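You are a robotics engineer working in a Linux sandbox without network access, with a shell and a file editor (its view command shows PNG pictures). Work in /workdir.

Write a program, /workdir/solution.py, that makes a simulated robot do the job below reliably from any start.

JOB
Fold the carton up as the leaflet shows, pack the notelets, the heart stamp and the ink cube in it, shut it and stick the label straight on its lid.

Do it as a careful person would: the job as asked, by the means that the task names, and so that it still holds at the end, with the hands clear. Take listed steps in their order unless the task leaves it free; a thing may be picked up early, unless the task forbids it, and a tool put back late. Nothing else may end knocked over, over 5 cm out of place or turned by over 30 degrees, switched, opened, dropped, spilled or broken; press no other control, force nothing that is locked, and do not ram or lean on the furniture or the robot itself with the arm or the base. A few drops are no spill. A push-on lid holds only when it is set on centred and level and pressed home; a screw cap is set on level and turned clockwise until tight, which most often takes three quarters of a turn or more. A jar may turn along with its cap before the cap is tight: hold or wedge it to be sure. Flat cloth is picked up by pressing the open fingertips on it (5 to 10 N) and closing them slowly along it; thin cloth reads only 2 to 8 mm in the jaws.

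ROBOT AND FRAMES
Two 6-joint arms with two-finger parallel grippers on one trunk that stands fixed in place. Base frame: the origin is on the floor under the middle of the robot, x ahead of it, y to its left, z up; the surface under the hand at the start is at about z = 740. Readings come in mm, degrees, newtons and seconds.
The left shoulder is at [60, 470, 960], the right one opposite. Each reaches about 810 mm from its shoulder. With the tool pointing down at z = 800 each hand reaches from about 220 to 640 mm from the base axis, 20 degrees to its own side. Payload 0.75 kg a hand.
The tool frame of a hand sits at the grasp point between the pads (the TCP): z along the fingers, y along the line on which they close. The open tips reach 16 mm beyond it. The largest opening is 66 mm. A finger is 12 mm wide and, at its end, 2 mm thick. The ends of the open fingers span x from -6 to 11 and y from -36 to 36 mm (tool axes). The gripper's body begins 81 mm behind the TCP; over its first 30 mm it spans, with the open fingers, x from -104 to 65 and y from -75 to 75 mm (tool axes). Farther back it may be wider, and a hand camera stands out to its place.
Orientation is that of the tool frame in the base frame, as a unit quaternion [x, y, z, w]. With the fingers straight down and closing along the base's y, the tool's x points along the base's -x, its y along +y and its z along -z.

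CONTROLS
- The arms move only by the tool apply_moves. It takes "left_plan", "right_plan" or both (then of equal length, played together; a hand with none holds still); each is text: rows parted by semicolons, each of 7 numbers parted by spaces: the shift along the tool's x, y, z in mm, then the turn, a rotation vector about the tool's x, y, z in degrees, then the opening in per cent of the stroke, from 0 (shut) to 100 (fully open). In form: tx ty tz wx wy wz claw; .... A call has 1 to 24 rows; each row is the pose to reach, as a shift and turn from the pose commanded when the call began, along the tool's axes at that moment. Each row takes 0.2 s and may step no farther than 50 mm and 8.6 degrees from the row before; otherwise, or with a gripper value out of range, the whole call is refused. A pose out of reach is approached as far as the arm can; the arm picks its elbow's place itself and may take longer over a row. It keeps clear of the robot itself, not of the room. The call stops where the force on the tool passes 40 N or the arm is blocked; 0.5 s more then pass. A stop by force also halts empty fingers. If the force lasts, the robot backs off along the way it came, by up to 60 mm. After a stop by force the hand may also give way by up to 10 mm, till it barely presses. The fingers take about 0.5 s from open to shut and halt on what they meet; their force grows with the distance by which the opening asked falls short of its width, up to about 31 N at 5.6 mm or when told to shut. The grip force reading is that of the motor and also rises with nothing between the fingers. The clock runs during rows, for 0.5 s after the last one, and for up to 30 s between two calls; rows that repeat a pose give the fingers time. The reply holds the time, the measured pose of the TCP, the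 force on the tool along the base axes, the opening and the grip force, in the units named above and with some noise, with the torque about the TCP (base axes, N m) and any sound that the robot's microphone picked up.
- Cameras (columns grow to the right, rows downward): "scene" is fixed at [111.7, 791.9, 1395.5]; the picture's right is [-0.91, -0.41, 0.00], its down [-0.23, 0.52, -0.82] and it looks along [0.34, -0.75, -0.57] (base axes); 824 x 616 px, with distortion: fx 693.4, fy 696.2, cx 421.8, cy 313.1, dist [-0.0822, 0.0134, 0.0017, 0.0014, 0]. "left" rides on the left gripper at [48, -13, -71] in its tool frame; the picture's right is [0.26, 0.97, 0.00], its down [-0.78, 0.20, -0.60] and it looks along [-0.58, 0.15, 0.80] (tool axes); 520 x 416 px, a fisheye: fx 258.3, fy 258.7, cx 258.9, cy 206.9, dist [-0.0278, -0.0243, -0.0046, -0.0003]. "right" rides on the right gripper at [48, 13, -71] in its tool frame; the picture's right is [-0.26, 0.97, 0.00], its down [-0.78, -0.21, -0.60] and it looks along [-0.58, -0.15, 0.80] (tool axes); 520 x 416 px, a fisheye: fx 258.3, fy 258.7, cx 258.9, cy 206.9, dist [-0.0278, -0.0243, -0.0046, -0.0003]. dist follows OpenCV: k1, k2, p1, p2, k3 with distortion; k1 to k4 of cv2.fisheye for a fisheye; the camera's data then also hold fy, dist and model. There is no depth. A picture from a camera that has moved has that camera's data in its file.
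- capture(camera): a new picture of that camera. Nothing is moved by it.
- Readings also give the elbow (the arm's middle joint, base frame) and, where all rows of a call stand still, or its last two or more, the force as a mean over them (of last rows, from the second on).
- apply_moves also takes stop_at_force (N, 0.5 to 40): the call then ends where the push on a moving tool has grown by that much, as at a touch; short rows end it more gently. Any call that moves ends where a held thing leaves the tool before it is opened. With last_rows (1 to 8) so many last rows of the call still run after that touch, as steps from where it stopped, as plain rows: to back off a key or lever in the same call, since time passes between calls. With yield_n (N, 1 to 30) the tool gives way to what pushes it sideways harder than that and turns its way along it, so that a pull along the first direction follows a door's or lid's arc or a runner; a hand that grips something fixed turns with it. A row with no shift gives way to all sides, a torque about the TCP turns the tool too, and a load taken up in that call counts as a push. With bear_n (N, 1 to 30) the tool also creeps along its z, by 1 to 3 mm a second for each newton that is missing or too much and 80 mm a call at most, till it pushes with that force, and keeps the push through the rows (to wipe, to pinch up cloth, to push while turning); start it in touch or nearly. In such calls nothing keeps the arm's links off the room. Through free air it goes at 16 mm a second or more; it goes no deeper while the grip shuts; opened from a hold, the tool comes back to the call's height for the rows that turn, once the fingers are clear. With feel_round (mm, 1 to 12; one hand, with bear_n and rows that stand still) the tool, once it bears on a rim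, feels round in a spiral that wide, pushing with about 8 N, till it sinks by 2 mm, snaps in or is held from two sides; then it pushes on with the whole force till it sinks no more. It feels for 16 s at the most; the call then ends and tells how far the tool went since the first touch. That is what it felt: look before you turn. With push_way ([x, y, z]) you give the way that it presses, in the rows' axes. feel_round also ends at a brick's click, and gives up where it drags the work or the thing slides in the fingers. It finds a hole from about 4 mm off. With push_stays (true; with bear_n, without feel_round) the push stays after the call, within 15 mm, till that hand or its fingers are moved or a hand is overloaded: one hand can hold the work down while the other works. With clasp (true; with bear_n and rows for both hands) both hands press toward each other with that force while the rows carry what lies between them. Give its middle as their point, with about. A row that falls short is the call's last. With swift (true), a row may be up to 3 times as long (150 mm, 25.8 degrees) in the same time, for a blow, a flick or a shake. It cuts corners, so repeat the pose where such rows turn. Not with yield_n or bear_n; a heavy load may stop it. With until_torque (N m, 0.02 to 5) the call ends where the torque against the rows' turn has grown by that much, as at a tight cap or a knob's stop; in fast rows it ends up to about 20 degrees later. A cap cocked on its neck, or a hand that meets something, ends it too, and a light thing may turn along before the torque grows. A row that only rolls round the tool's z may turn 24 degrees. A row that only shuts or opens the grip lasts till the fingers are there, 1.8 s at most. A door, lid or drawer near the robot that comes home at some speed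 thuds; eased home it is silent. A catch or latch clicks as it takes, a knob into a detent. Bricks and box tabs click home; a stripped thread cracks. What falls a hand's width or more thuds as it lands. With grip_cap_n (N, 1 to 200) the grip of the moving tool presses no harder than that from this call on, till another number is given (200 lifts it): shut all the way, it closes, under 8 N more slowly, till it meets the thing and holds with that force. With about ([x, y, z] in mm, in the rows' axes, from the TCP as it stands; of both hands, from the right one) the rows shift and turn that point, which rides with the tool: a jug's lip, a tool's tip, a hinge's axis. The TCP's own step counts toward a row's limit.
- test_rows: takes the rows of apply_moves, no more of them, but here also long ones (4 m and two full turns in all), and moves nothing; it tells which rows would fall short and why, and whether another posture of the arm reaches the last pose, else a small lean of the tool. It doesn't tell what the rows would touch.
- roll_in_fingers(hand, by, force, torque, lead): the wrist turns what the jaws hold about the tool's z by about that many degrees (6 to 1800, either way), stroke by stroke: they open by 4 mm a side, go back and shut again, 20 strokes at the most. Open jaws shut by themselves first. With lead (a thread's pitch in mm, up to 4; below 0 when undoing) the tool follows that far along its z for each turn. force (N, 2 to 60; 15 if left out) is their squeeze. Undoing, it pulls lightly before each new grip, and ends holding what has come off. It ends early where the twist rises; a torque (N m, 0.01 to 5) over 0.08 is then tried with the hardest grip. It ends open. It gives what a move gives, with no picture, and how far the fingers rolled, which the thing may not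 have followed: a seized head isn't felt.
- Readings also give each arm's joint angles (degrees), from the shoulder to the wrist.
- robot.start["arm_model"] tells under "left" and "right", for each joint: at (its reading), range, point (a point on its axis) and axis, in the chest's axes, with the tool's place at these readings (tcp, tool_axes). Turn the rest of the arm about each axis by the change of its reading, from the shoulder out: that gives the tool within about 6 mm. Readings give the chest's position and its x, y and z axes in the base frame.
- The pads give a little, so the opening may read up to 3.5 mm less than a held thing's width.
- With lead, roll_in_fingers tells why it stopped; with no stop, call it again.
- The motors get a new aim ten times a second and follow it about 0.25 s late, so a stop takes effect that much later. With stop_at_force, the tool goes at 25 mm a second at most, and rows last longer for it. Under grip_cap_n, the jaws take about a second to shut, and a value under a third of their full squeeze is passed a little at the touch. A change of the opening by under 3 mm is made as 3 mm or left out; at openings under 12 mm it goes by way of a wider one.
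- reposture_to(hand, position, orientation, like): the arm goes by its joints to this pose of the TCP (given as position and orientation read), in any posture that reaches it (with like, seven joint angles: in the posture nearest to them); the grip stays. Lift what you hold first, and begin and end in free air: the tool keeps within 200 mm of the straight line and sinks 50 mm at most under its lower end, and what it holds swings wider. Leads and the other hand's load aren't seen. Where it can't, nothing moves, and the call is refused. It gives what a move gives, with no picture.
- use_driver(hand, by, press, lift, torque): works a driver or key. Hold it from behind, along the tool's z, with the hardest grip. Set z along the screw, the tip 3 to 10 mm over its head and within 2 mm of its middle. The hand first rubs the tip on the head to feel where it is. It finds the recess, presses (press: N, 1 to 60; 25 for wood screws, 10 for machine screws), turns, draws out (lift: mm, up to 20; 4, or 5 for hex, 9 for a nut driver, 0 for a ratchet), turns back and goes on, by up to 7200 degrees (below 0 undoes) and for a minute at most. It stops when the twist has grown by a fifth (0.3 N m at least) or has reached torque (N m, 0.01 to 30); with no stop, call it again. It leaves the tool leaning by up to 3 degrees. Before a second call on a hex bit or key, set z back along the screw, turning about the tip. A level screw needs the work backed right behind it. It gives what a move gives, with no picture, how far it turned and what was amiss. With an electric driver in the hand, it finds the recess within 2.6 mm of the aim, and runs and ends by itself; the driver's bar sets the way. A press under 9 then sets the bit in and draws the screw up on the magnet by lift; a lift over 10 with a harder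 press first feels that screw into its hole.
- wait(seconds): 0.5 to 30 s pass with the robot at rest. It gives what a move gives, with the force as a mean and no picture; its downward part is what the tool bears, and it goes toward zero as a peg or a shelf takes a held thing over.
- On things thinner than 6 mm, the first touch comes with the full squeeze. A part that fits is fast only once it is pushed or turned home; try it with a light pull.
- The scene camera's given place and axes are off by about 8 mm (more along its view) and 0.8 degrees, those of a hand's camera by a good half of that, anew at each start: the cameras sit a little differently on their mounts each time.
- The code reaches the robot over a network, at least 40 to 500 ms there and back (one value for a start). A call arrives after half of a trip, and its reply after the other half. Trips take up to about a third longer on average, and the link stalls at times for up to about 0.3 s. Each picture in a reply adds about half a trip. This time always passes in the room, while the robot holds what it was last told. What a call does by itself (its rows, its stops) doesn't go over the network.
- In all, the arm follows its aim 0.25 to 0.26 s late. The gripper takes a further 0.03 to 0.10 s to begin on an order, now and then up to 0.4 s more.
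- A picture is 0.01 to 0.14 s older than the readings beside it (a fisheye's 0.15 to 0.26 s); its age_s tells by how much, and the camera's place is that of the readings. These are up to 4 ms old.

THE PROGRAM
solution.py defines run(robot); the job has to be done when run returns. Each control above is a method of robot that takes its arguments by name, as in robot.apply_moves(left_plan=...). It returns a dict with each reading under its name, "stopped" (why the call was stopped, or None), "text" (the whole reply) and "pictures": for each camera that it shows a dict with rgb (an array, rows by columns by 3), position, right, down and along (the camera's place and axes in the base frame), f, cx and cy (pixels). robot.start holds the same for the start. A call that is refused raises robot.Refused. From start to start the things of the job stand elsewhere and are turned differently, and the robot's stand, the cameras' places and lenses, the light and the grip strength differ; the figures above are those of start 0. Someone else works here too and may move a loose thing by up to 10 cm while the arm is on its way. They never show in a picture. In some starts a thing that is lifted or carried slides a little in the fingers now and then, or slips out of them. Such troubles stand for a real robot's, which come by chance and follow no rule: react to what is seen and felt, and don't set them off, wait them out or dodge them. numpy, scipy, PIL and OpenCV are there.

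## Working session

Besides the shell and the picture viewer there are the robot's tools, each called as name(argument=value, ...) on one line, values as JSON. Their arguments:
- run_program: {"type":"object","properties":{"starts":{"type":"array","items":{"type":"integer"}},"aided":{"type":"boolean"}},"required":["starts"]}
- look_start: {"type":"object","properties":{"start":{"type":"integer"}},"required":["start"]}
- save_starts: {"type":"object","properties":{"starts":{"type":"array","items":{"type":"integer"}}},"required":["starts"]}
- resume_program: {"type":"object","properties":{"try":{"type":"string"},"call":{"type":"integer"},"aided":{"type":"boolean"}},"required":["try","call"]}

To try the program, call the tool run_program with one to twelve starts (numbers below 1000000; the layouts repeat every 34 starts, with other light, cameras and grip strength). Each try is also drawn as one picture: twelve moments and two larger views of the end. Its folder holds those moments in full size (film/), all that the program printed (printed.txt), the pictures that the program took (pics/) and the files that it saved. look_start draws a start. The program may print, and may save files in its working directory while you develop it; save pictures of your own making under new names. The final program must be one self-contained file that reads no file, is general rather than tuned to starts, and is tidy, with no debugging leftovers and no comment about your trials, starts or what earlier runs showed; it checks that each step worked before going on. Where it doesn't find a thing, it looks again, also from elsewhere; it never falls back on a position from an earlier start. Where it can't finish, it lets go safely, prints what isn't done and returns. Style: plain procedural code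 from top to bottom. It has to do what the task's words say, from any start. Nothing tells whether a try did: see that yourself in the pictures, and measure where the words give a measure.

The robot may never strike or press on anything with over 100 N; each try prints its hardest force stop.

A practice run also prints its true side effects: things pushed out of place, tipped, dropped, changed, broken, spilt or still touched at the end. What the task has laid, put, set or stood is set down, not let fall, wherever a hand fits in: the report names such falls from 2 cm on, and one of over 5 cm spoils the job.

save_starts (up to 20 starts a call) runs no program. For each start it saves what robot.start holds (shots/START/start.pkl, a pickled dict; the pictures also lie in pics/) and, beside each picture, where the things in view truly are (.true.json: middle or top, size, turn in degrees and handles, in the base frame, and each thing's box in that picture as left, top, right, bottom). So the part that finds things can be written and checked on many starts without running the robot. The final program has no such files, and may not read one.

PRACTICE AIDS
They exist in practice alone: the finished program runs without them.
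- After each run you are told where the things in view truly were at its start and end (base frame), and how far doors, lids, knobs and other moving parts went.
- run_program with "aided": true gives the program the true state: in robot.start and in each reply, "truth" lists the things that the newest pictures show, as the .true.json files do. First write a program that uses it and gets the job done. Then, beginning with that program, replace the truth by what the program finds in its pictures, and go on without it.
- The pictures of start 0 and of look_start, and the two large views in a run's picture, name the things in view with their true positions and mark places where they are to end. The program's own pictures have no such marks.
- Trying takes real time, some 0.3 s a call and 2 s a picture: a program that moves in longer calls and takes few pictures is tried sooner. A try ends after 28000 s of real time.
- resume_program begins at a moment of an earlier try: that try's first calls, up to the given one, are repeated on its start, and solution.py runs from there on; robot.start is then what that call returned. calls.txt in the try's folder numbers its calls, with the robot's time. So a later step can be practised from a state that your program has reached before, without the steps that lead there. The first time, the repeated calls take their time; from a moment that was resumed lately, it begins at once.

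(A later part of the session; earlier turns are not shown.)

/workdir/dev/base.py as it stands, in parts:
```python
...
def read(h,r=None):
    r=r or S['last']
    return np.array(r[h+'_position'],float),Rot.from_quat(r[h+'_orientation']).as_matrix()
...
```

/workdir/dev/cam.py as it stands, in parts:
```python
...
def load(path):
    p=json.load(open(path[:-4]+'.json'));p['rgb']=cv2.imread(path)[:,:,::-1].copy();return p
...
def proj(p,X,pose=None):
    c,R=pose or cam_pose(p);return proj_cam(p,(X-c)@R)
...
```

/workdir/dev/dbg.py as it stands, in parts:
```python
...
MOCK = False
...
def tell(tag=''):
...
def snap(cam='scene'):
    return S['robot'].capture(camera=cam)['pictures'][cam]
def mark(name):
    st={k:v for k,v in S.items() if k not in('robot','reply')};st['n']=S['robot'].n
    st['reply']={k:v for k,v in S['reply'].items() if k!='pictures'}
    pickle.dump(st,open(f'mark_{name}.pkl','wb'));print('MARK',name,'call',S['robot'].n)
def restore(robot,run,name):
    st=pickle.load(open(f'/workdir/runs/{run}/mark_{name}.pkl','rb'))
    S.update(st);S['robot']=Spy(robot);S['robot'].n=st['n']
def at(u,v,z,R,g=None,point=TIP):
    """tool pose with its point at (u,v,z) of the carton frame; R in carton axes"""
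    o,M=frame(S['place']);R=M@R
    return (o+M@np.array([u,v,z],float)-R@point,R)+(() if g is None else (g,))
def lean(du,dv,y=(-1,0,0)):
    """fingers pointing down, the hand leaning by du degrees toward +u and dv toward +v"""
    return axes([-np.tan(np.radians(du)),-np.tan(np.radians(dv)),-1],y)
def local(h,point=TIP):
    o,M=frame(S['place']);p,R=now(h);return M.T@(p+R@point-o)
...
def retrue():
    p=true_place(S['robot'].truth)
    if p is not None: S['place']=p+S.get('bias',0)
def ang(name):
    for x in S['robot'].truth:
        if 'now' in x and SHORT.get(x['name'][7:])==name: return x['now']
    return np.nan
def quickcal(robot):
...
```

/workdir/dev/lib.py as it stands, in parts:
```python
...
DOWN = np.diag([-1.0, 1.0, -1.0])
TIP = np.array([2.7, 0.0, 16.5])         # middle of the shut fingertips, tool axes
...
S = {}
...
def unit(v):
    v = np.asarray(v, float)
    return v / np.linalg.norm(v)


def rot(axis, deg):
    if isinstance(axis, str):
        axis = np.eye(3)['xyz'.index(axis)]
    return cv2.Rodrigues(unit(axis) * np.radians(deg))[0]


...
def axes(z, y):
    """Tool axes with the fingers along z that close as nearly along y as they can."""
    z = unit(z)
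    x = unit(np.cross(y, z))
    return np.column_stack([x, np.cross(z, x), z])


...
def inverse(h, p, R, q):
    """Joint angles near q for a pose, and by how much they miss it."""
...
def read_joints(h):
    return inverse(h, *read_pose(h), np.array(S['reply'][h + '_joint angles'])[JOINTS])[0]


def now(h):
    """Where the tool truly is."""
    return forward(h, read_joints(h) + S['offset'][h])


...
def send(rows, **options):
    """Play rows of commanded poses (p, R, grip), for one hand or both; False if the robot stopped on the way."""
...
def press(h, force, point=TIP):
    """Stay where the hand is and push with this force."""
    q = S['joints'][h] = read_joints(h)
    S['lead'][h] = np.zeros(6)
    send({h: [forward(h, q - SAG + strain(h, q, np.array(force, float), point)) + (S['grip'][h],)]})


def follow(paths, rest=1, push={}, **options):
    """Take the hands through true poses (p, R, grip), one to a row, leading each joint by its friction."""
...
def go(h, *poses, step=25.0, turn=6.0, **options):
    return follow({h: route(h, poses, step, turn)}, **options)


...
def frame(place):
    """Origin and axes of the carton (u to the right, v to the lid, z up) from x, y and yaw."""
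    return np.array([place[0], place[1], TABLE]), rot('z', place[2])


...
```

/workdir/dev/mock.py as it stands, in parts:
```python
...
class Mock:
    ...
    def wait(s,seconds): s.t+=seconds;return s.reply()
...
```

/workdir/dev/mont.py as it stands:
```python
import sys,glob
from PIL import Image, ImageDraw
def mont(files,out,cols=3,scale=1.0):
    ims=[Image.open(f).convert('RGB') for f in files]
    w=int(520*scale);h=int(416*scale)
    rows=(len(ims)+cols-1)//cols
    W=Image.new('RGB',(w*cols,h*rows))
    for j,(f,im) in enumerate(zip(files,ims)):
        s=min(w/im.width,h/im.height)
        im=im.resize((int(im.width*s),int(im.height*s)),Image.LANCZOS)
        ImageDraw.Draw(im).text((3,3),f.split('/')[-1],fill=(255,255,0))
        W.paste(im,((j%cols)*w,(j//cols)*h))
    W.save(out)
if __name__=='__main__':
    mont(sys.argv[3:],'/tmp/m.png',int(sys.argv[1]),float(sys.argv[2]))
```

resume_program(try="005_start11", call=60, aided=true)

```text
start 11: the program ran to its end; ended at 115 s after 19 calls; force stops 1, the hardest at 40 N; side effects: none; picture: runs/012_start11/film.png
truly, at the start (base frame, mm): carton middle [362.0, 33.0, 741.0], turned -90.0 degrees; notelets middle [407.0, -319.0, 755.0], turned -87.0 degrees; carton inside top [366.0, 33.0, 742.0], turned -90.0 degrees; heart stamp middle [497.0, -330.0, 757.0], turned -98.0 degrees; ink cube middle [577.0, -316.0, 755.0], turned -85.0 degrees; label middle [378.0, 384.0, 815.0], turned -123.0 degrees; carton left outer wall middle [362.0, 134.0, 741.0], turned to -0.0 degrees (shut 90.0, open 0.0); carton left front ear middle [292.0, 126.0, 741.0], turned to -0.0 degrees (shut 90.0, open 0.0); carton left wall top middle [362.0, 162.0, 741.0], turned to -0.0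 degrees (shut 90.0, open 0.0); carton front wall middle [291.0, 33.0, 741.0], turned to 0.0 degrees (shut 90.0, open 0.0); carton left inner wall middle [362.0, 188.0, 741.0], turned to -0.0 degrees (shut 90.0, open 0.0); carton left back ear middle [431.0, 126.0, 741.0], turned to 0.0 degrees (shut 90.0, open 0.0); carton back wall middle [433.0, 33.0, 741.0], turned to -0.0 degrees (shut 90.0, open 0.0); carton right front ear middle [292.0, -60.0, 741.0], turned to -0.0 degrees (shut 90.0, open 0.0); carton left lid wing middle [504.0, 119.0, 741.0], turned to 0.0 degrees (shut 90.0, open 0.0); carton right outer wall middle [362.0, -68.0, 741.0], turned to -0.0 degrees (shut 90.0, open 0.0)
truly, at the end (base frame, mm): carton middle [371.0, 34.0, 741.0], turned -89.0 degrees; notelets middle [407.0, -319.0, 755.0], turned -87.0 degrees; carton inside top [375.0, 34.0, 742.0], turned -89.0 degrees; heart stamp middle [497.0, -330.0, 757.0], turned -98.0 degrees; ink cube middle [577.0, -316.0, 755.0], turned -85.0 degrees; label middle [378.0, 384.0, 815.0], turned -123.0 degrees; carton right inner wall middle [373.0, -121.0, 741.0], turned to -0.8 degrees (shut 90.0, open 0.0); carton right wall top middle [373.0, -95.0, 741.0], turned to 1.3 degrees (shut 90.0, open 0.0); carton right outer wall middle [372.0, -67.0, 741.0], turned to -0.0 degrees (shut 90.0, open 0.0); carton right back ear middle [441.0, -58.0, 741.0], turned to 0.0 degrees (shut 90.0, open 0.0); carton right front ear middle [303.0, -60.0, 744.0], turned to 0.1 degrees (shut 90.0, open 0.0); carton right lid wing middle [514.0, -50.0, 741.0], turned to 0.0 degrees (shut 90.0, open 0.0); carton back wall middle [442.0, 35.0, 741.0], turned to 0.0 degrees (shut 90.0, open 0.0); carton front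 wall middle [300.0, 33.0, 744.0], turned to 8.0 degrees (shut 90.0, open 0.0); carton lid middle [512.0, 36.0, 741.0], turned to -0.0 degrees (shut 90.0, open 0.0); gift box parts board middle [492.0, -320.0, 743.0], turned -91.0 degrees
truly, parts that move: carton left outer wall turns from 90 (shut) to 0 (open) degrees: -0 at the start, -0 to 0.6 on the way, 0.4 at the end; carton left front ear turns from 90 (shut) to 0 (open) degrees: -0 at the start, -0 to -0 on the way, 0 at the end; carton left wall top turns from 90 (shut) to 0 (open) degrees: -0 at the start, -0.1 to -0 on the way, -0.1 at the end; carton front wall turns from 90 (shut) to 0 (open) degrees: 0 at the start, 0 to 8 on the way, 8 at the end; carton left inner wall turns from 90 (shut) to 0 (open) degrees: -0 at the start, -0 to -0 on the way, -0 at the end; carton left back ear turns from 90 (shut) to 0 (open) degrees: 0 at the start, 0 to 0.2 on the way, 0.2 at the end; carton back wall turns from 90 (shut) to 0 (open) degrees: -0 at the start, -0 to -0 on the way, 0 at the end; carton right front ear turns from 90 (shut) to 0 (open) degrees: -0 at the start, -0 to 0.1 on the way, 0.1 at the end
pinch (array([  40.3, -103.2,   -1.6]), array([ 41.1, -37.3,   0.3])) w 57.5 gf 9.4 [ 40.7 -95.8  -1.4] [ 41.2 -36.3   0.3] end [ 40.5 -35.3  -1.9] w 49.3 gf 0.2
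[68] rolled | F=8 Lout=1 | [361  34 741] -90 t0 | R[ 40.1 -60.2  14.4] e[-1.1  1.  -2.4] w49
HALT right stopped in row 2 (right hand): the force on the tool passed its limit at 40 N (the readings are from after the stop); the commanded pose is now the measured one []
[69] left | F=8 Rout=1 | [363  35 741] -90 t0 | R[ 37.8 -63.   18.7] e[ 0. -0.  0.] w55
pinch (array([186.7,  21.1,   0.3]), array([120.8,  20.9,   2.7])) w 57.1 gf 0.6 [181.2  13.5   0.4] [122.1  14.4   2.4] end [120.3  14.6  -1.4] w 51.7 gf 0.0
[77] rolled | F=8 Rin=-1 Rtop=2 | [369  31 741] -89 t0 | R[143.8  15.4  16.5] e[-1.5  1.  -4.3] w52
[78] left | F=8 Rin=-1 Rtop=1 | [371  34 741] -89 t0 | R[157.2  14.7  89.5] e[ 1.1  0.3 -2. ] w66
[79]  | F=8 Rin=-1 Rtop=1 | [371  34 741] -89 t0 | R[160.2  12.7  89.5] e[ 1.1  0.3 -2. ] w66
MARK p call 79
```

```bash
cd /workdir; ls runs/012_start11/pics; tail -22 runs/012_start11/calls.txt | cut -c1-150; python3 dev/mont.py 3 1 $(ls runs/012_start11/pics/*right.png | tail -6)
```

```text
083_right.json
083_right.png
085_right.json
085_right.png
087_right.json
087_right.png
093_right.json
093_right.png
096_right.json
096_right.png
098_right.json
098_right.png
58 86.7 s apply_moves
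59 86.8 s capture
60 90.9 s apply_moves
61 91.9 s apply_moves
62 95.7 s apply_moves
63 96.7 s apply_moves
64 97.6 s apply_moves
65 98.8 s apply_moves
66 99.0 s capture
67 100.6 s apply_moves
68 100.8 s capture
69 101.7 s apply_moves
70 101.8 s capture
71 105.7 s apply_moves
72 106.7 s apply_moves
73 107.6 s apply_moves
74 109.0 s apply_moves
75 109.1 s capture
76 111.5 s apply_moves
77 111.6 s capture
78 114.4 s apply_moves
79 114.6 s capture
```

View /tmp/m.png

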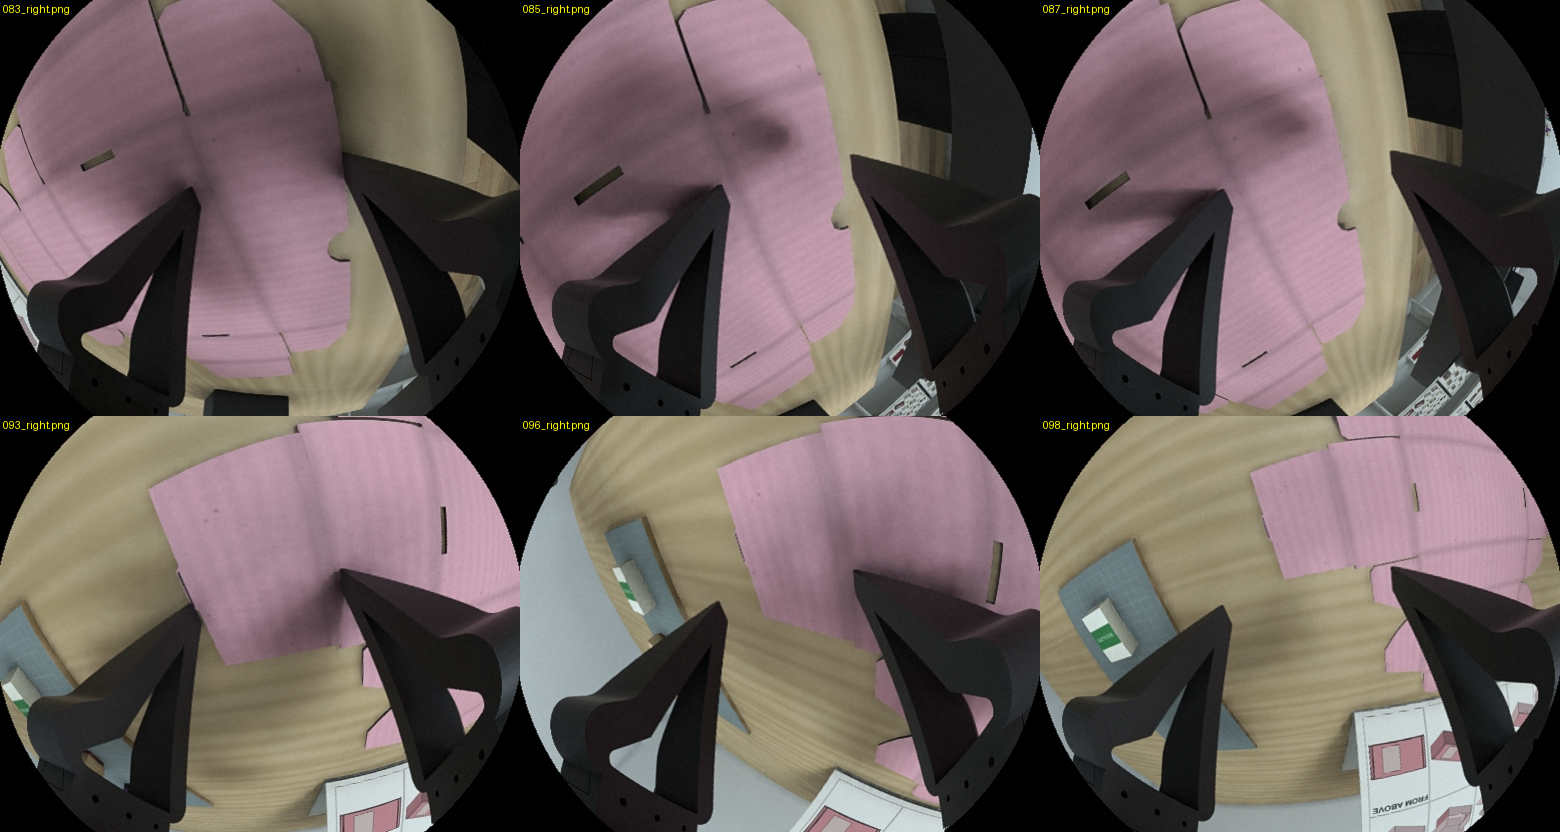

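```bash
cd /workdir/dev; cat > e7.py <<'E'
def best(h,z,y):
    """tool axes in the carton frame for fingers along z closing along +-y, whichever rolls the wrist least"""
    out=[]
    for s in(1,-1):
        R=axes(z,s*np.array(y,float));p,Rw=at(0,0,50,R)
        q,miss=inverse(h,p,Rw,np.array([50,30,80,0,60,0.]))
        out.append((abs(q[5])+miss,s))
    return axes(z,min(out)[1]*np.array(y,float))
def pinch(h,edge,n,D,gam,names,gap=5,F=18,tilt=1.6,turn=5,stepwise=True):
    n=np.r_[unit(n),0];ax=np.cross([0,0,1],n)      # turning about ax leans the hand inward
    R0=best(h,[0,0,-1],n);s=np.sign(R0[:,1]@n)
    R=rot(ax,-tilt)@R0
    OUT=np.array([2.7,-s*33,16.5]);e=np.r_[edge,0]-gap*n
    go(h,at(e[0],e[1],30,R,100,OUT),at(e[0],e[1],7,R,100,OUT),step=30,turn=7)
    go(h,at(e[0],e[1],0,R,100,OUT),step=3.6,push={h:([0,0,-F/2],TIP)},rest=0)
    def st(tag):
        w=S['reply'][h+'_width'];retrue()
        print(tag,'out',local(h,np.array([2.7,-s*w/2,16.5])),'in',local(h,np.array([2.7,s*w/2,16.5])),'w %.1f gf %.1f'%(w,S['reply'][h+'_grip_force']),[round(ang(k),1) for k in names],'Fz %.0f'%S['reply'][h+'_ft_force'][2])
    snap(h);st('down')
    press(h,[0,0,-F]);st('p1')
    press(h,[0,0,-F],TIP+[0,s*18,0]);st('p2')
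    send({h:[S['command'][h]+(D/.66,)]*2});st('closed')
    w=S['reply'][h+'_width']
    IN=np.array([2.7,s*(w/2+1),16.5]);S['joints'][h]=read_joints(h);p=local(h,IN);R=frame(S['place'])[1].T@now(h)[1]
    N=int(np.ceil(gam/turn));path=[at(*p,rot(ax,gam*(i+1)/N)@R,D/.66,IN) for i in range(N)]
    for i in range(N) if stepwise else [None]:
        follow({h:path if i is None else path[i:i+1]},push={h:([0,0,-F],IN)},rest=0);st('roll')
    Re=rot(ax,gam)@R
    go(h,at(*(p+[0,0,3]),Re,D/.66,IN),at(*(p+[0,0,8]),Re,100,IN),at(*(p+[0,0,70]),Re,100,IN),at(*(p+[0,0,90]),R,100,IN),turn=7)
    tell('left')
def run(robot):
    if MOCK: quickcal(robot)
    else: restore(robot,'005_start11','cal'); S['bias']=np.array([-0.2,-1.7,-0.7]); retrue()
    go('left',([300,300,1000],DOWN),step=40,turn=7)
    pinch('right',(179,22),(-1,0),53,35,['Rout','Rtop','Rin'])
    snap('right');retrue()
    pinch('right',(35,-95.5),(0,1),53,35,['F'])
    snap('right');retrue()
    tell();mark('p')
E
cat lib.py dbg.py e7.py > ../solution.py; python3 mock.py 11 2>&1 | tail -1 | cut -c1-200
```

```text
sol.Failed: the right hand does not reach [291. -31. 715.] [ 53.  72.  42.  24.  95. -43.]
```

resume_program(try="005_start11", call=60, aided=true)

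```text
start 11: the program ran to its end; ended at 126 s after 31 calls; force stops 0; side effects: none; picture: runs/013_start11/film.png
truly, at the start (base frame, mm): carton middle [362.0, 33.0, 741.0], turned -90.0 degrees; notelets middle [407.0, -319.0, 755.0], turned -87.0 degrees; carton inside top [366.0, 33.0, 742.0], turned -90.0 degrees; heart stamp middle [497.0, -330.0, 757.0], turned -98.0 degrees; ink cube middle [577.0, -316.0, 755.0], turned -85.0 degrees; label middle [378.0, 384.0, 815.0], turned -123.0 degrees; carton left outer wall middle [362.0, 134.0, 741.0], turned to -0.0 degrees (shut 90.0, open 0.0); carton left front ear middle [292.0, 126.0, 741.0], turned to -0.0 degrees (shut 90.0, open 0.0); carton left wall top middle [362.0, 162.0, 741.0], turned to -0.0 degrees (shut 90.0, open 0.0); carton front wall middle [291.0, 33.0, 741.0], turned to 0.0 degrees (shut 90.0, open 0.0); carton left inner wall middle [362.0, 188.0, 741.0], turned to -0.0 degrees (shut 90.0, open 0.0); carton left back ear middle [431.0, 126.0, 741.0], turned to 0.0 degrees (shut 90.0, open 0.0); carton back wall middle [433.0, 33.0, 741.0], turned to -0.0 degrees (shut 90.0, open 0.0); carton right front ear middle [292.0, -60.0, 741.0], turned to -0.0 degrees (shut 90.0, open 0.0); carton left lid wing middle [504.0, 119.0, 741.0], turned to 0.0 degrees (shut 90.0, open 0.0); carton right outer wall middle [362.0, -68.0, 741.0], turned to -0.0 degrees (shut 90.0, open 0.0)
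truly, at the end (base frame, mm): carton middle [362.0, 35.0, 741.0], turned -90.0 degrees; notelets middle [407.0, -319.0, 755.0], turned -87.0 degrees; carton inside top [366.0, 35.0, 742.0], turned -90.0 degrees; heart stamp middle [497.0, -330.0, 757.0], turned -98.0 degrees; ink cube middle [577.0, -316.0, 755.0], turned -85.0 degrees; label middle [378.0, 384.0, 815.0], turned -123.0 degrees; carton front wall middle [293.0, 34.0, 747.0], turned to 14.9 degrees (shut 90.0, open 0.0); carton right front ear middle [295.0, -59.0, 747.0], turned to 0.4 degrees (shut 90.0, open 0.0); carton right outer wall middle [363.0, -66.0, 741.0], turned to 0.8 degrees (shut 90.0, open 0.0); carton right wall top middle [363.0, -94.0, 742.0], turned to 0.9 degrees (shut 90.0, open 0.0); carton left front ear middle [293.0, 127.0, 747.0], turned to -0.0 degrees (shut 90.0, open 0.0); carton right inner wall middle [363.0, -120.0, 746.0], turned to 8.8 degrees (shut 90.0, open 0.0); carton back wall middle [433.0, 35.0, 741.0], turned to 0.0 degrees (shut 90.0, open 0.0); carton right back ear middle [432.0, -58.0, 741.0], turned to 1.2 degrees (shut 90.0, open 0.0); carton left outer wall middle [362.0, 136.0, 741.0], turned to 0.1 degrees (shut 90.0, open 0.0); carton left wall top middle [362.0, 163.0, 741.0], turned to -0.0 degrees (shut 90.0, open 0.0)
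truly, parts that move: carton left outer wall turns from 90 (shut) to 0 (open) degrees: -0 at the start, -0 to 0.2 on the way, 0.1 at the end; carton left front ear turns from 90 (shut) to 0 (open) degrees: -0 at the start, -0 to -0 on the way, -0 at the end; carton left wall top turns from 90 (shut) to 0 (open) degrees: -0 at the start, -0 to -0 on the way, -0 at the end; carton front wall turns from 90 (shut) to 0 (open) degrees: 0 at the start, 0 to 39.6 on the way, 14.9 at the end; carton left inner wall turns from 90 (shut) to 0 (open) degrees: -0 at the start, -0 to -0 on the way, -0 at the end; carton left back ear turns from 90 (shut) to 0 (open) degrees: 0 at the start, 0 to 0 on the way, 0 at the end; carton back wall turns from 90 (shut) to 0 (open) degrees: -0 at the start, -0 to 0.1 on the way, 0 at the end; carton right front ear turns from 90 (shut) to 0 (open) degrees: -0 at the start, -0 to 0.4 on the way, 0.4 at the end
down out [187.2  18.4  -0.9] in [121.6  18.3   0.5] w 65.6 gf 0.0 [-0.1, 0.8, 0.0] Fz 14
p1 out [187.   18.3  -1.1] in [121.4  18.1   0.5] w 65.6 gf 0.0 [-0.1, 1.0, 0.0] Fz 16
p2 out [187.   18.3  -1. ] in [121.4  18.1   0.6] w 65.6 gf 0.1 [-0.1, 1.0, -0.0] Fz 15
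closed out [178.3  18.9  -0.9] in [121.9  18.7   0.5] w 56.4 gf 12.9 [-0.1, 1.2, -0.5] Fz 15
roll out [177.9  18.9   3.8] in [122.9  18.7   0.4] w 55.1 gf 8.3 [-0.2, 3.2, 3.0] Fz 17
roll out [177.5  18.8   8.6] in [123.   18.7   0.5] w 55.1 gf 8.0 [-0.2, 5.7, 6.2] Fz 20
roll out [176.6  18.7  13.2] in [123.3  18.5   0.7] w 54.7 gf 7.2 [-0.2, 7.8, 9.3] Fz 21
roll out [174.9  19.5  17.9] in [123.3  19.2   0.7] w 54.4 gf 5.7 [-0.2, 10.2, 12.8] Fz 22
roll out [173.   19.7  22.1] in [123.3  19.3   0.8] w 54.1 gf 4.8 [-0.3, 11.5, 17.2] Fz 25
roll out [170.7  19.7  26.1] in [123.3  19.2   0.9] w 53.7 gf 3.1 [-0.3, 11.5, 22.6] Fz 26
roll out [166.   18.8  28.8] in [123.4  18.4   1.3] w 50.7 gf 0.0 [-0.2, 1.8, 8.7] Fz 24
[75] left | Rbe=1 Rin=9 Rtop=1 | [362  33 741] -89 t0 | R[149.   17.   88.6] e[-1.1 -1.8 -1.2] w66
down out [  39.7 -102.9   -1.3] in [ 39.8 -37.6   0.3] w 65.3 gf 0.1 [0.3] Fz 16
p1 out [  39.5 -103.1   -1.5] in [ 39.8 -37.5   0.4] w 65.6 gf 0.0 [0.3] Fz 18
p2 out [  39.6 -103.2   -1.6] in [ 39.8 -37.6   0.4] w 65.6 gf 0.1 [0.3] Fz 19
closed out [ 40.3 -94.7  -1.5] in [ 40.3 -38.7   0.4] w 56.1 gf 10.0 [0.2] Fz 19
roll out [ 40.4 -94.5   2.9] in [ 40.3 -38.8   0.1] w 55.8 gf 10.0 [5.5] Fz 21
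roll out [ 40.5 -93.9   8.1] in [ 40.4 -38.6   0.3] w 55.8 gf 9.3 [11.4] Fz 21
roll out [ 40.4 -93.1  13.1] in [ 40.4 -39.1   0.7] w 55.4 gf 8.9 [17.0] Fz 21
roll out [ 40.5 -91.3  17.4] in [ 40.4 -38.8   0.6] w 55.1 gf 6.8 [22.6] Fz 24
roll out [ 40.5 -89.2  21.7] in [ 40.5 -38.8   0.5] w 54.7 gf 5.2 [28.2] Fz 24
roll out [ 40.1 -86.6  25.8] in [ 40.4 -38.7   0.5] w 54.1 gf 4.0 [33.7] Fz 25
roll out [ 40.1 -84.3  30.1] in [ 40.5 -39.2   0.8] w 53.7 gf 2.0 [39.6] Fz 25
[90] left | F=15 Rbe=1 Rin=9 Rout=1 Rtop=1 | [362  35 741] -90 t0 | R[ 41.3 -68.5  86.8] e[ 1.  -1.8 -2.7] w66
[91]  | F=15 Rbe=1 Rin=9 Rout=1 Rtop=1 | [362  35 741] -90 t0 | R[ 42.7 -71.   86.8] e[ 0.9 -1.8 -2.7] w66
MARK p call 91
```

```bash
cd /workdir/dev; python3 - <<'E'
s=open('e7.py').read()
open('prim.py','w').write(s[:s.index('def run(robot)')])
E
cat > e8.py <<'E'
def hold(h,u,v,R,g=0,F=18):
    go(h,at(u,v,90,R,g),at(u,v,12,R),step=35,turn=7);go(h,at(u,v,2.5,R),step=4,rest=0)
    press(h,[0,0,-F])
def run(robot):
    if MOCK: quickcal(robot)
    else: restore(robot,'013_start11','p'); retrue()
    go('right',at(150,-40,120,lean(0,-25,(0,-1,0)),0),step=35,turn=7)
    hold('left',-45,20,lean(-35,5,(0,1,0)))
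    P=np.array([2.7,-2,16.5]);u=40;r=38
    def pose(a,r=r):
        return at(u,-46-r*np.cos(np.radians(a)),1+r*np.sin(np.radians(a)),lean(10,np.interp(a,[50,110],[-25,0]),(0,-1,0)),0,P)
    go('right',pose(50,80),pose(8,62),turn=7);go('right',pose(3,56),pose(5,46),step=5)
    a=5
    for peak in (60,90,110,125,140):
        follow({'right':[pose(x) for x in np.arange(a+10,peak+.1,5 if peak==125 else 10)]+[pose(peak)]},rest=0);top=ang('F')
        snap('right')
        follow({'right':[pose(x) for x in np.arange(peak-10,max(20,peak-70)-.1,-10)]},rest=0);a=max(20,peak-70)
        tell('peak %d: %.1f'%(peak,top));retrue()
    S['robot'].wait(seconds=10);tell('waited')
    go('right',pose(a,90));snap('right');tell()
    mark('p')
E
cat lib.py dbg.py prim.py e8.py > ../solution.py; python3 mock.py 11 2>&1 | tail -1 | cut -c1-200
```

```text
start 11 time 91 calls 43
```

resume_program(try="013_start11", call=91, aided=true)

```text
start 11: the program ran to its end; ended at 164 s after 24 calls; force stops 0; side effects: stationery box is still touched; picture: runs/014_start11/film.png
truly, at the start (base frame, mm): carton middle [362.0, 33.0, 741.0], turned -90.0 degrees; notelets middle [407.0, -319.0, 755.0], turned -87.0 degrees; carton inside top [366.0, 33.0, 742.0], turned -90.0 degrees; heart stamp middle [497.0, -330.0, 757.0], turned -98.0 degrees; ink cube middle [577.0, -316.0, 755.0], turned -85.0 degrees; label middle [378.0, 384.0, 815.0], turned -123.0 degrees; carton left outer wall middle [362.0, 134.0, 741.0], turned to -0.0 degrees (shut 90.0, open 0.0); carton left front ear middle [292.0, 126.0, 741.0], turned to -0.0 degrees (shut 90.0, open 0.0); carton left wall top middle [362.0, 162.0, 741.0], turned to -0.0 degrees (shut 90.0,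 open 0.0); carton front wall middle [291.0, 33.0, 741.0], turned to 0.0 degrees (shut 90.0, open 0.0); carton left inner wall middle [362.0, 188.0, 741.0], turned to -0.0 degrees (shut 90.0, open 0.0); carton left back ear middle [431.0, 126.0, 741.0], turned to 0.0 degrees (shut 90.0, open 0.0); carton back wall middle [433.0, 33.0, 741.0], turned to -0.0 degrees (shut 90.0, open 0.0); carton right front ear middle [292.0, -60.0, 741.0], turned to -0.0 degrees (shut 90.0, open 0.0); carton left lid wing middle [504.0, 119.0, 741.0], turned to 0.0 degrees (shut 90.0, open 0.0); carton right outer wall middle [362.0, -68.0, 741.0], turned to -0.0 degrees (shut 90.0, open 0.0)
truly, at the end (base frame, mm): carton middle [362.0, 35.0, 741.0], turned -90.0 degrees; notelets middle [407.0, -319.0, 755.0], turned -87.0 degrees; carton inside top [366.0, 35.0, 742.0], turned -90.0 degrees; heart stamp middle [497.0, -330.0, 757.0], turned -98.0 degrees; ink cube middle [577.0, -316.0, 755.0], turned -85.0 degrees; label middle [378.0, 384.0, 815.0], turned -123.0 degrees; carton left outer wall middle [362.0, 136.0, 741.0], turned to 0.1 degrees (shut 90.0, open 0.0); carton left back ear middle [431.0, 128.0, 741.0], turned to 0.0 degrees (shut 90.0, open 0.0); carton back wall middle [433.0, 35.0, 741.0], turned to 0.0 degrees (shut 90.0, open 0.0); carton left wall top middle [361.0, 163.0, 741.0], turned to -0.0 degrees (shut 90.0, open 0.0); carton left front ear middle [293.0, 127.0, 747.0], turned to -0.0 degrees (shut 90.0, open 0.0); carton front wall middle [293.0, 34.0, 747.0], turned to 14.9 degrees (shut 90.0, open 0.0); carton right front ear middle [295.0, -59.0, 747.0], turned to 0.4 degrees (shut 90.0, open 0.0); carton left inner wall middle [361.0, 190.0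, 741.0], turned to -0.0 degrees (shut 90.0, open 0.0); carton left lid wing middle [504.0, 121.0, 741.0], turned to -0.0 degrees (shut 90.0, open 0.0); carton lid middle [503.0, 36.0, 741.0], turned to -0.0 degrees (shut 90.0, open 0.0)
truly, parts that move: carton left outer wall turns from 90 (shut) to 0 (open) degrees: -0 at the start, -0 to 0.2 on the way, 0.1 at the end; carton left front ear turns from 90 (shut) to 0 (open) degrees: -0 at the start, -0 to -0 on the way, -0 at the end; carton left wall top turns from 90 (shut) to 0 (open) degrees: -0 at the start, -0 to -0 on the way, -0 at the end; carton front wall turns from 90 (shut) to 0 (open) degrees: 0 at the start, 0 to 39.6 on the way, 14.9 at the end; carton left inner wall turns from 90 (shut) to 0 (open) degrees: -0 at the start, -0 to -0 on the way, -0 at the end; carton left back ear turns from 90 (shut) to 0 (open) degrees: 0 at the start, 0 to 0 on the way, 0 at the end; carton back wall turns from 90 (shut) to 0 (open) degrees: -0 at the start, -0 to 0.1 on the way, 0 at the end; carton right front ear turns from 90 (shut) to 0 (open) degrees: -0 at the start, -0 to 0.4 on the way, 0.4 at the end
HALT right None [('right hand out of reach, approached as far as the arm can', "row 7 (row 7: the arm would meet the robot's body; short by 5.0 mm and 0.0 degrees)")]
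HALT right None [('right hand out of reach, approached as far as the arm can', "row 1 (row 1: the arm would meet the robot's body; short by 7.0 mm and 0.0 degrees)")]
HALT right None [('right hand out of reach, approached as far as the arm can', "row 1 (row 1: the arm would meet the robot's body; short by 40.0 mm and 1.0 degrees)")]
HALT right None [('right hand out of reach, approached as far as the arm can', "row 1 (row 1: the arm would meet the robot's body; short by 33.0 mm and 1.0 degrees)")]
[100] peak 60: 14.9 | F=15 | [362  35 741] -90 t0 | L[-42.7  21.2   3.4] e[-0.3 -0.3 -1.9] w0 R[  42.1 -101.    45.8] e[0. 0. 0.] w0
HALT right None [('right hand out of reach, approached as far as the arm can', "row 1 (row 1: the arm would meet the robot's body; short by 34.0 mm and 1.0 degrees)")]
HALT right None [('right hand out of reach, approached as far as the arm can', "row 5 (row 5: the arm would meet the robot's body; short by 13.0 mm and 2.0 degrees)")]
[103] peak 90: 14.9 | F=15 Rout=1 | [362  35 741] -90 t0 | L[-42.8  21.2   3.4] e[-0.3 -0.3 -1.9] w0 R[ 39.  -73.8  32. ] e[-0.  0.  0.] w0
HALT right None [('right hand out of reach, approached as far as the arm can', "row 1 (row 1: the arm would meet the robot's body; short by 22.0 mm and 3.0 degrees)")]
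HALT right None [('right hand out of reach, approached as far as the arm can', "row 7 (row 7: the arm would meet the robot's body; short by 8.0 mm and 2.0 degrees)")]
[106] peak 110: 14.9 | F=15 Rout=1 | [362  35 741] -90 t0 | L[-42.9  21.2   3.4] e[-0.4 -0.3 -1.9] w0 R[ 40.6 -72.6  30.3] e[-0.  0.  0.] w0
HALT right None [('right hand out of reach, approached as far as the arm can', "row 1 (row 1: the arm would meet the robot's body; short by 8.0 mm and 2.0 degrees)")]
[109] peak 125: 14.9 | F=15 Rout=1 | [362  35 741] -90 t0 | L[-42.8  21.2   3.5] e[-0.4 -0.3 -1.8] w0 R[ 40.4 -72.   30.9] e[ 0.5 -2.3 -0.5] w0
[112] peak 140: 14.9 | F=15 Rout=1 Rtop=1 | [362  35 741] -90 t0 | L[-42.9  21.2   3.5] e[-0.4 -0.3 -1.8] w0 R[ 42.3 -63.9  35.9] e[ 2.4 -3.  -0.2] w0
[113] waited | F=15 Rout=1 Rtop=1 | [362  35 741] -90 t0 | L[-42.7  21.2   3.5] e[-0.4 -0.3 -1.8] w0 R[ 42.5 -63.9  35.9] e[ 2.4 -3.  -0.2] w0
[115]  | F=15 | [362  35 741] -90 t0 | L[-42.7  21.1   3.5] e[-0.4 -0.3 -1.8] w0 R[ 42.9 -80.1  84.4] e[ 3.  -1.4 -0.6] w0
MARK p call 115
```

```bash
cd /workdir; python3 dev/mont.py 3 1.2 shots/14/pics/*scene.png shots/1/pics/*scene.png shots/3/pics/*scene.png shots/5/pics/*scene.png shots/20/pics/*scene.png shots/22/pics/*scene.png; ls runs/014_start11/film
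```

```text
00_87s.png
01_92s.png
02_97s.png
03_102s.png
04_108s.png
05_114s.png
06_127s.png
07_136s.png
08_144s.png
09_152s.png
10_163s.png
11_164s.png
```

View /tmp/m.png

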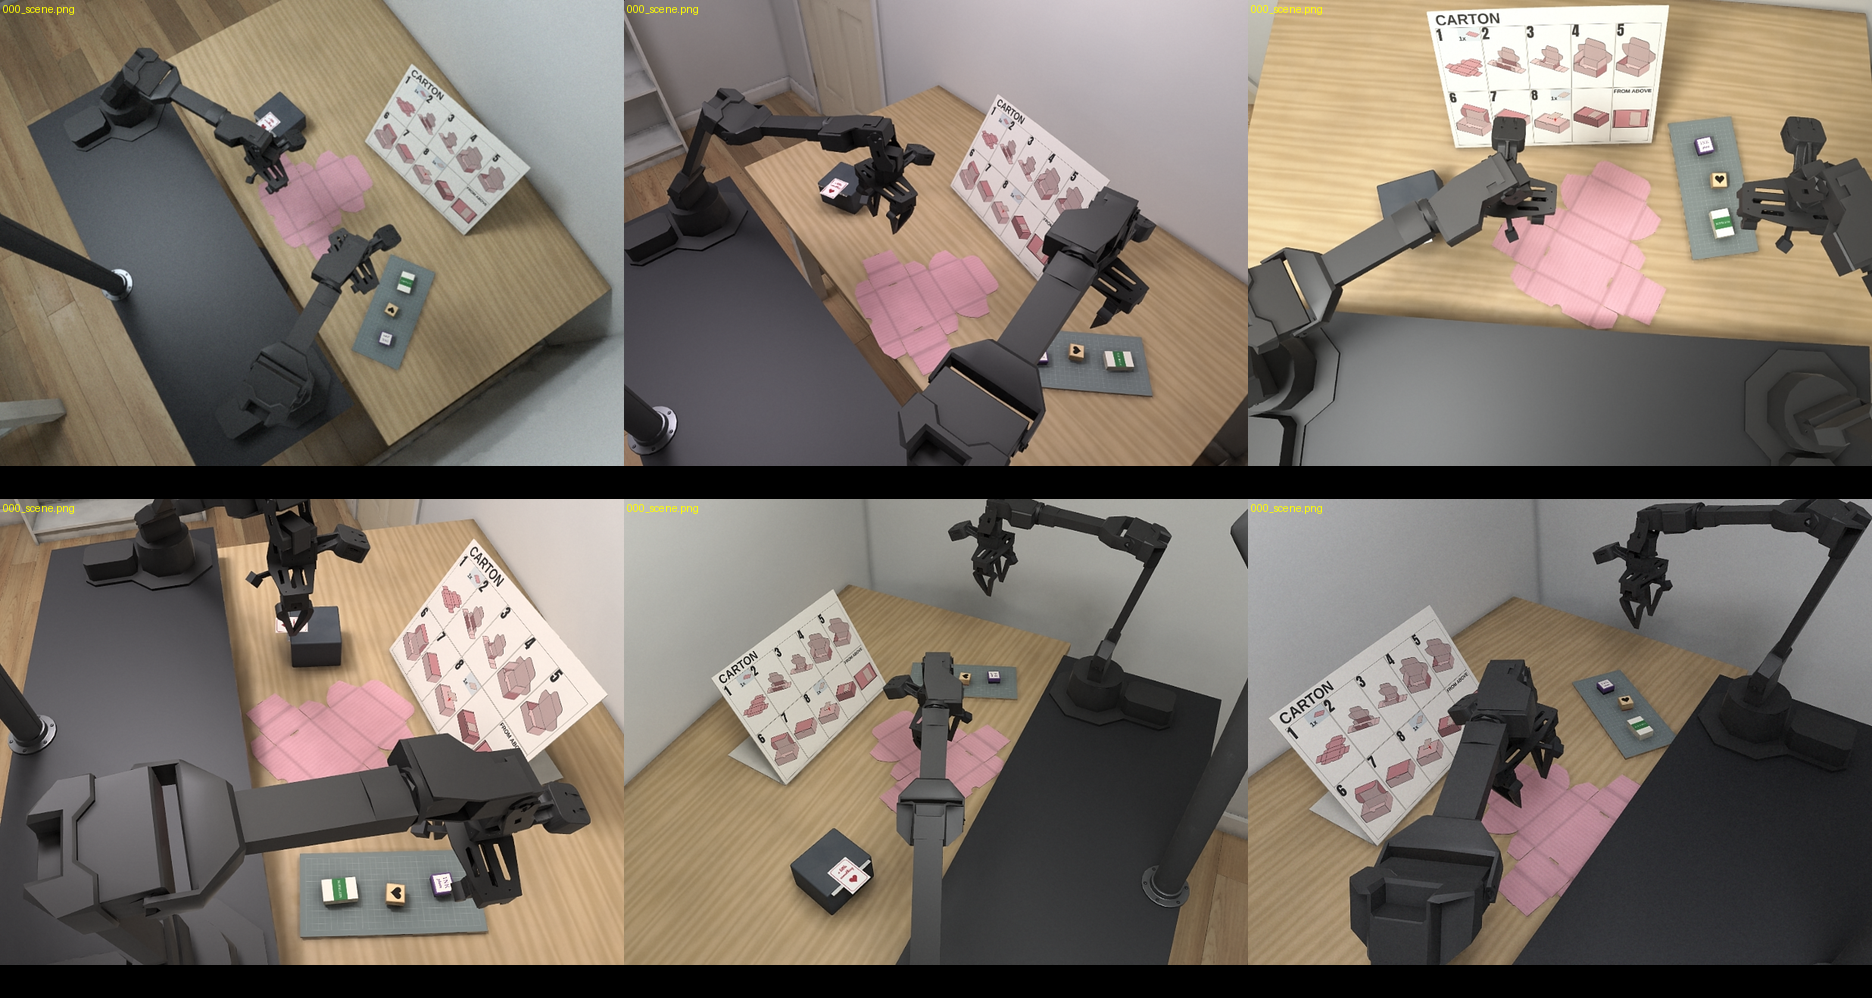

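```bash
cd /workdir/dev; cat > plat.py <<'E'
from cam import *
import glob
pics=[load(glob.glob(f'/workdir/shots/{i}/pics/*scene.png')[0]) for i in range(34)]
xs=np.arange(130,220,2.);zs=np.arange(760,880,4.)
score=np.zeros((len(xs),len(zs)))
for p in pics:
    g=cv2.GaussianBlur(np.log(p['rgb'][...,0].astype('float32')+10),(0,0),3)
    for i,x in enumerate(xs):
        for j,z in enumerate(zs):
            y=np.arange(-350,350,10.)
            a=proj(p,np.c_[0*y+x-4,y,0*y+z]).astype('float32');b=proj(p,np.c_[0*y+x+4,y,0*y+z]).astype('float32')
            ok=(a[:,0]>5)&(a[:,0]<g.shape[1]-5)&(a[:,1]>5)&(a[:,1]<g.shape[0]-5)
            if ok.sum()<10: continue
            d=cv2.remap(g,b[None,:,0],b[None,:,1],1)-cv2.remap(g,a[None,:,0],a[None,:,1],1)
            score[i,j]+=np.median(d[0][ok])
i,j=np.unravel_index(score.argmax(),score.shape);print(xs[i],zs[j])
for j in range(0,len(zs),2): print(zs[j],xs[score[:,j].argmax()],score[:,j].max().round(2))
E
python3 plat.py; python3 - <<'E'
import json,glob
for i in range(0,34):
    T={}
    for f in glob.glob(f'/workdir/shots/{i}/pics/*.true.json'):
        for t in json.load(open(f))['things']: T[t['name']]=t
    if i==0: print(list(T))
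    print(i,T['carton']['centre'][:2],[ (k,v.get('centre'),v.get('yaw'),v.get('size')) for k,v in T.items() if 'leaf' in k or 'sheet' in k or 'stand' in k or 'instr' in k])
E
```

```text
180.0 836.0
760.0 204.0 4.42
768.0 202.0 4.12
776.0 196.0 3.75
784.0 188.0 4.1
792.0 184.0 4.48
800.0 182.0 4.67
808.0 180.0 4.61
816.0 184.0 4.72
824.0 184.0 5.42
832.0 180.0 5.93
840.0 180.0 5.98
848.0 176.0 5.49
856.0 176.0 4.82
864.0 176.0 4.41
872.0 174.0 4.18
['carton', 'notelets', 'carton inside', 'heart stamp', 'ink cube', 'label', 'gift box parts board', 'carton left outer wall', 'carton left front ear', 'carton front wall', 'carton right inner wall', 'carton left wall top', 'carton left back ear', 'carton back wall', 'carton left inner wall', 'carton right wall top']
0 [304.0, 48.0] []
1 [343.0, -11.0] []
2 [336.0, 22.0] []
3 [303.0, -58.0] []
4 [390.0, 46.0] []
5 [313.0, -90.0] []
6 [322.0, 152.0] []
7 [284.0, 89.0] []
8 [312.0, -17.0] []
9 [418.0, -133.0] []
10 [375.0, -50.0] []
11 [362.0, 33.0] []
12 [387.0, -72.0] []
13 [366.0, -27.0] []
14 [353.0, -37.0] []
15 [310.0, 68.0] []
16 [351.0, 64.0] []
17 [330.0, -12.0] []
18 [399.0, 33.0] []
19 [275.0, 44.0] []
20 [321.0, -171.0] []
21 [347.0, 53.0] []
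22 [246.0, -97.0] []
23 [319.0, 20.0] []
24 [416.0, -32.0] []
25 [361.0, 59.0] []
26 [403.0, 61.0] []
27 [319.0, -16.0] []
28 [359.0, 87.0] []
29 [436.0, -126.0] []
30 [259.0, 106.0] []
31 [363.0, 65.0] []
32 [341.0, 63.0] []
33 [330.0, -121.0] []
```

```bash
cd /workdir/dev; cat > top.py <<'E'
from cam import *
import glob
ims=[]
for i in range(34):
    p=load(glob.glob(f'/workdir/shots/{i}/pics/*scene.png')[0])
    s=0.3
    y,x=np.meshgrid(np.arange(560,-640,-1/s),np.arange(900,150,-1/s))
    m=proj(p,np.stack([x,y,0*x+740],-1)).astype('float32')
    im=cv2.remap(cv2.GaussianBlur(p['rgb'],(0,0),.7),m[...,0],m[...,1],1)[:,:,::-1].copy()
    for xx in (200,300,400,500,600,700): 
        r=int((900-xx)*s);im[r,::4]=(0,255,255) if xx!=600 else (0,0,255)
    im[::4,int(560*s)]=(0,255,255)
    cv2.putText(im,str(i),(4,16),0,.55,(0,0,255),2);ims.append(im)
ims+=[ims[0]*0]
W=np.vstack([np.hstack(ims[k*5:k*5+5]) for k in range(7)]);cv2.imwrite('/tmp/m.png',W)
E
python3 top.py
```

```text
(no output)
```

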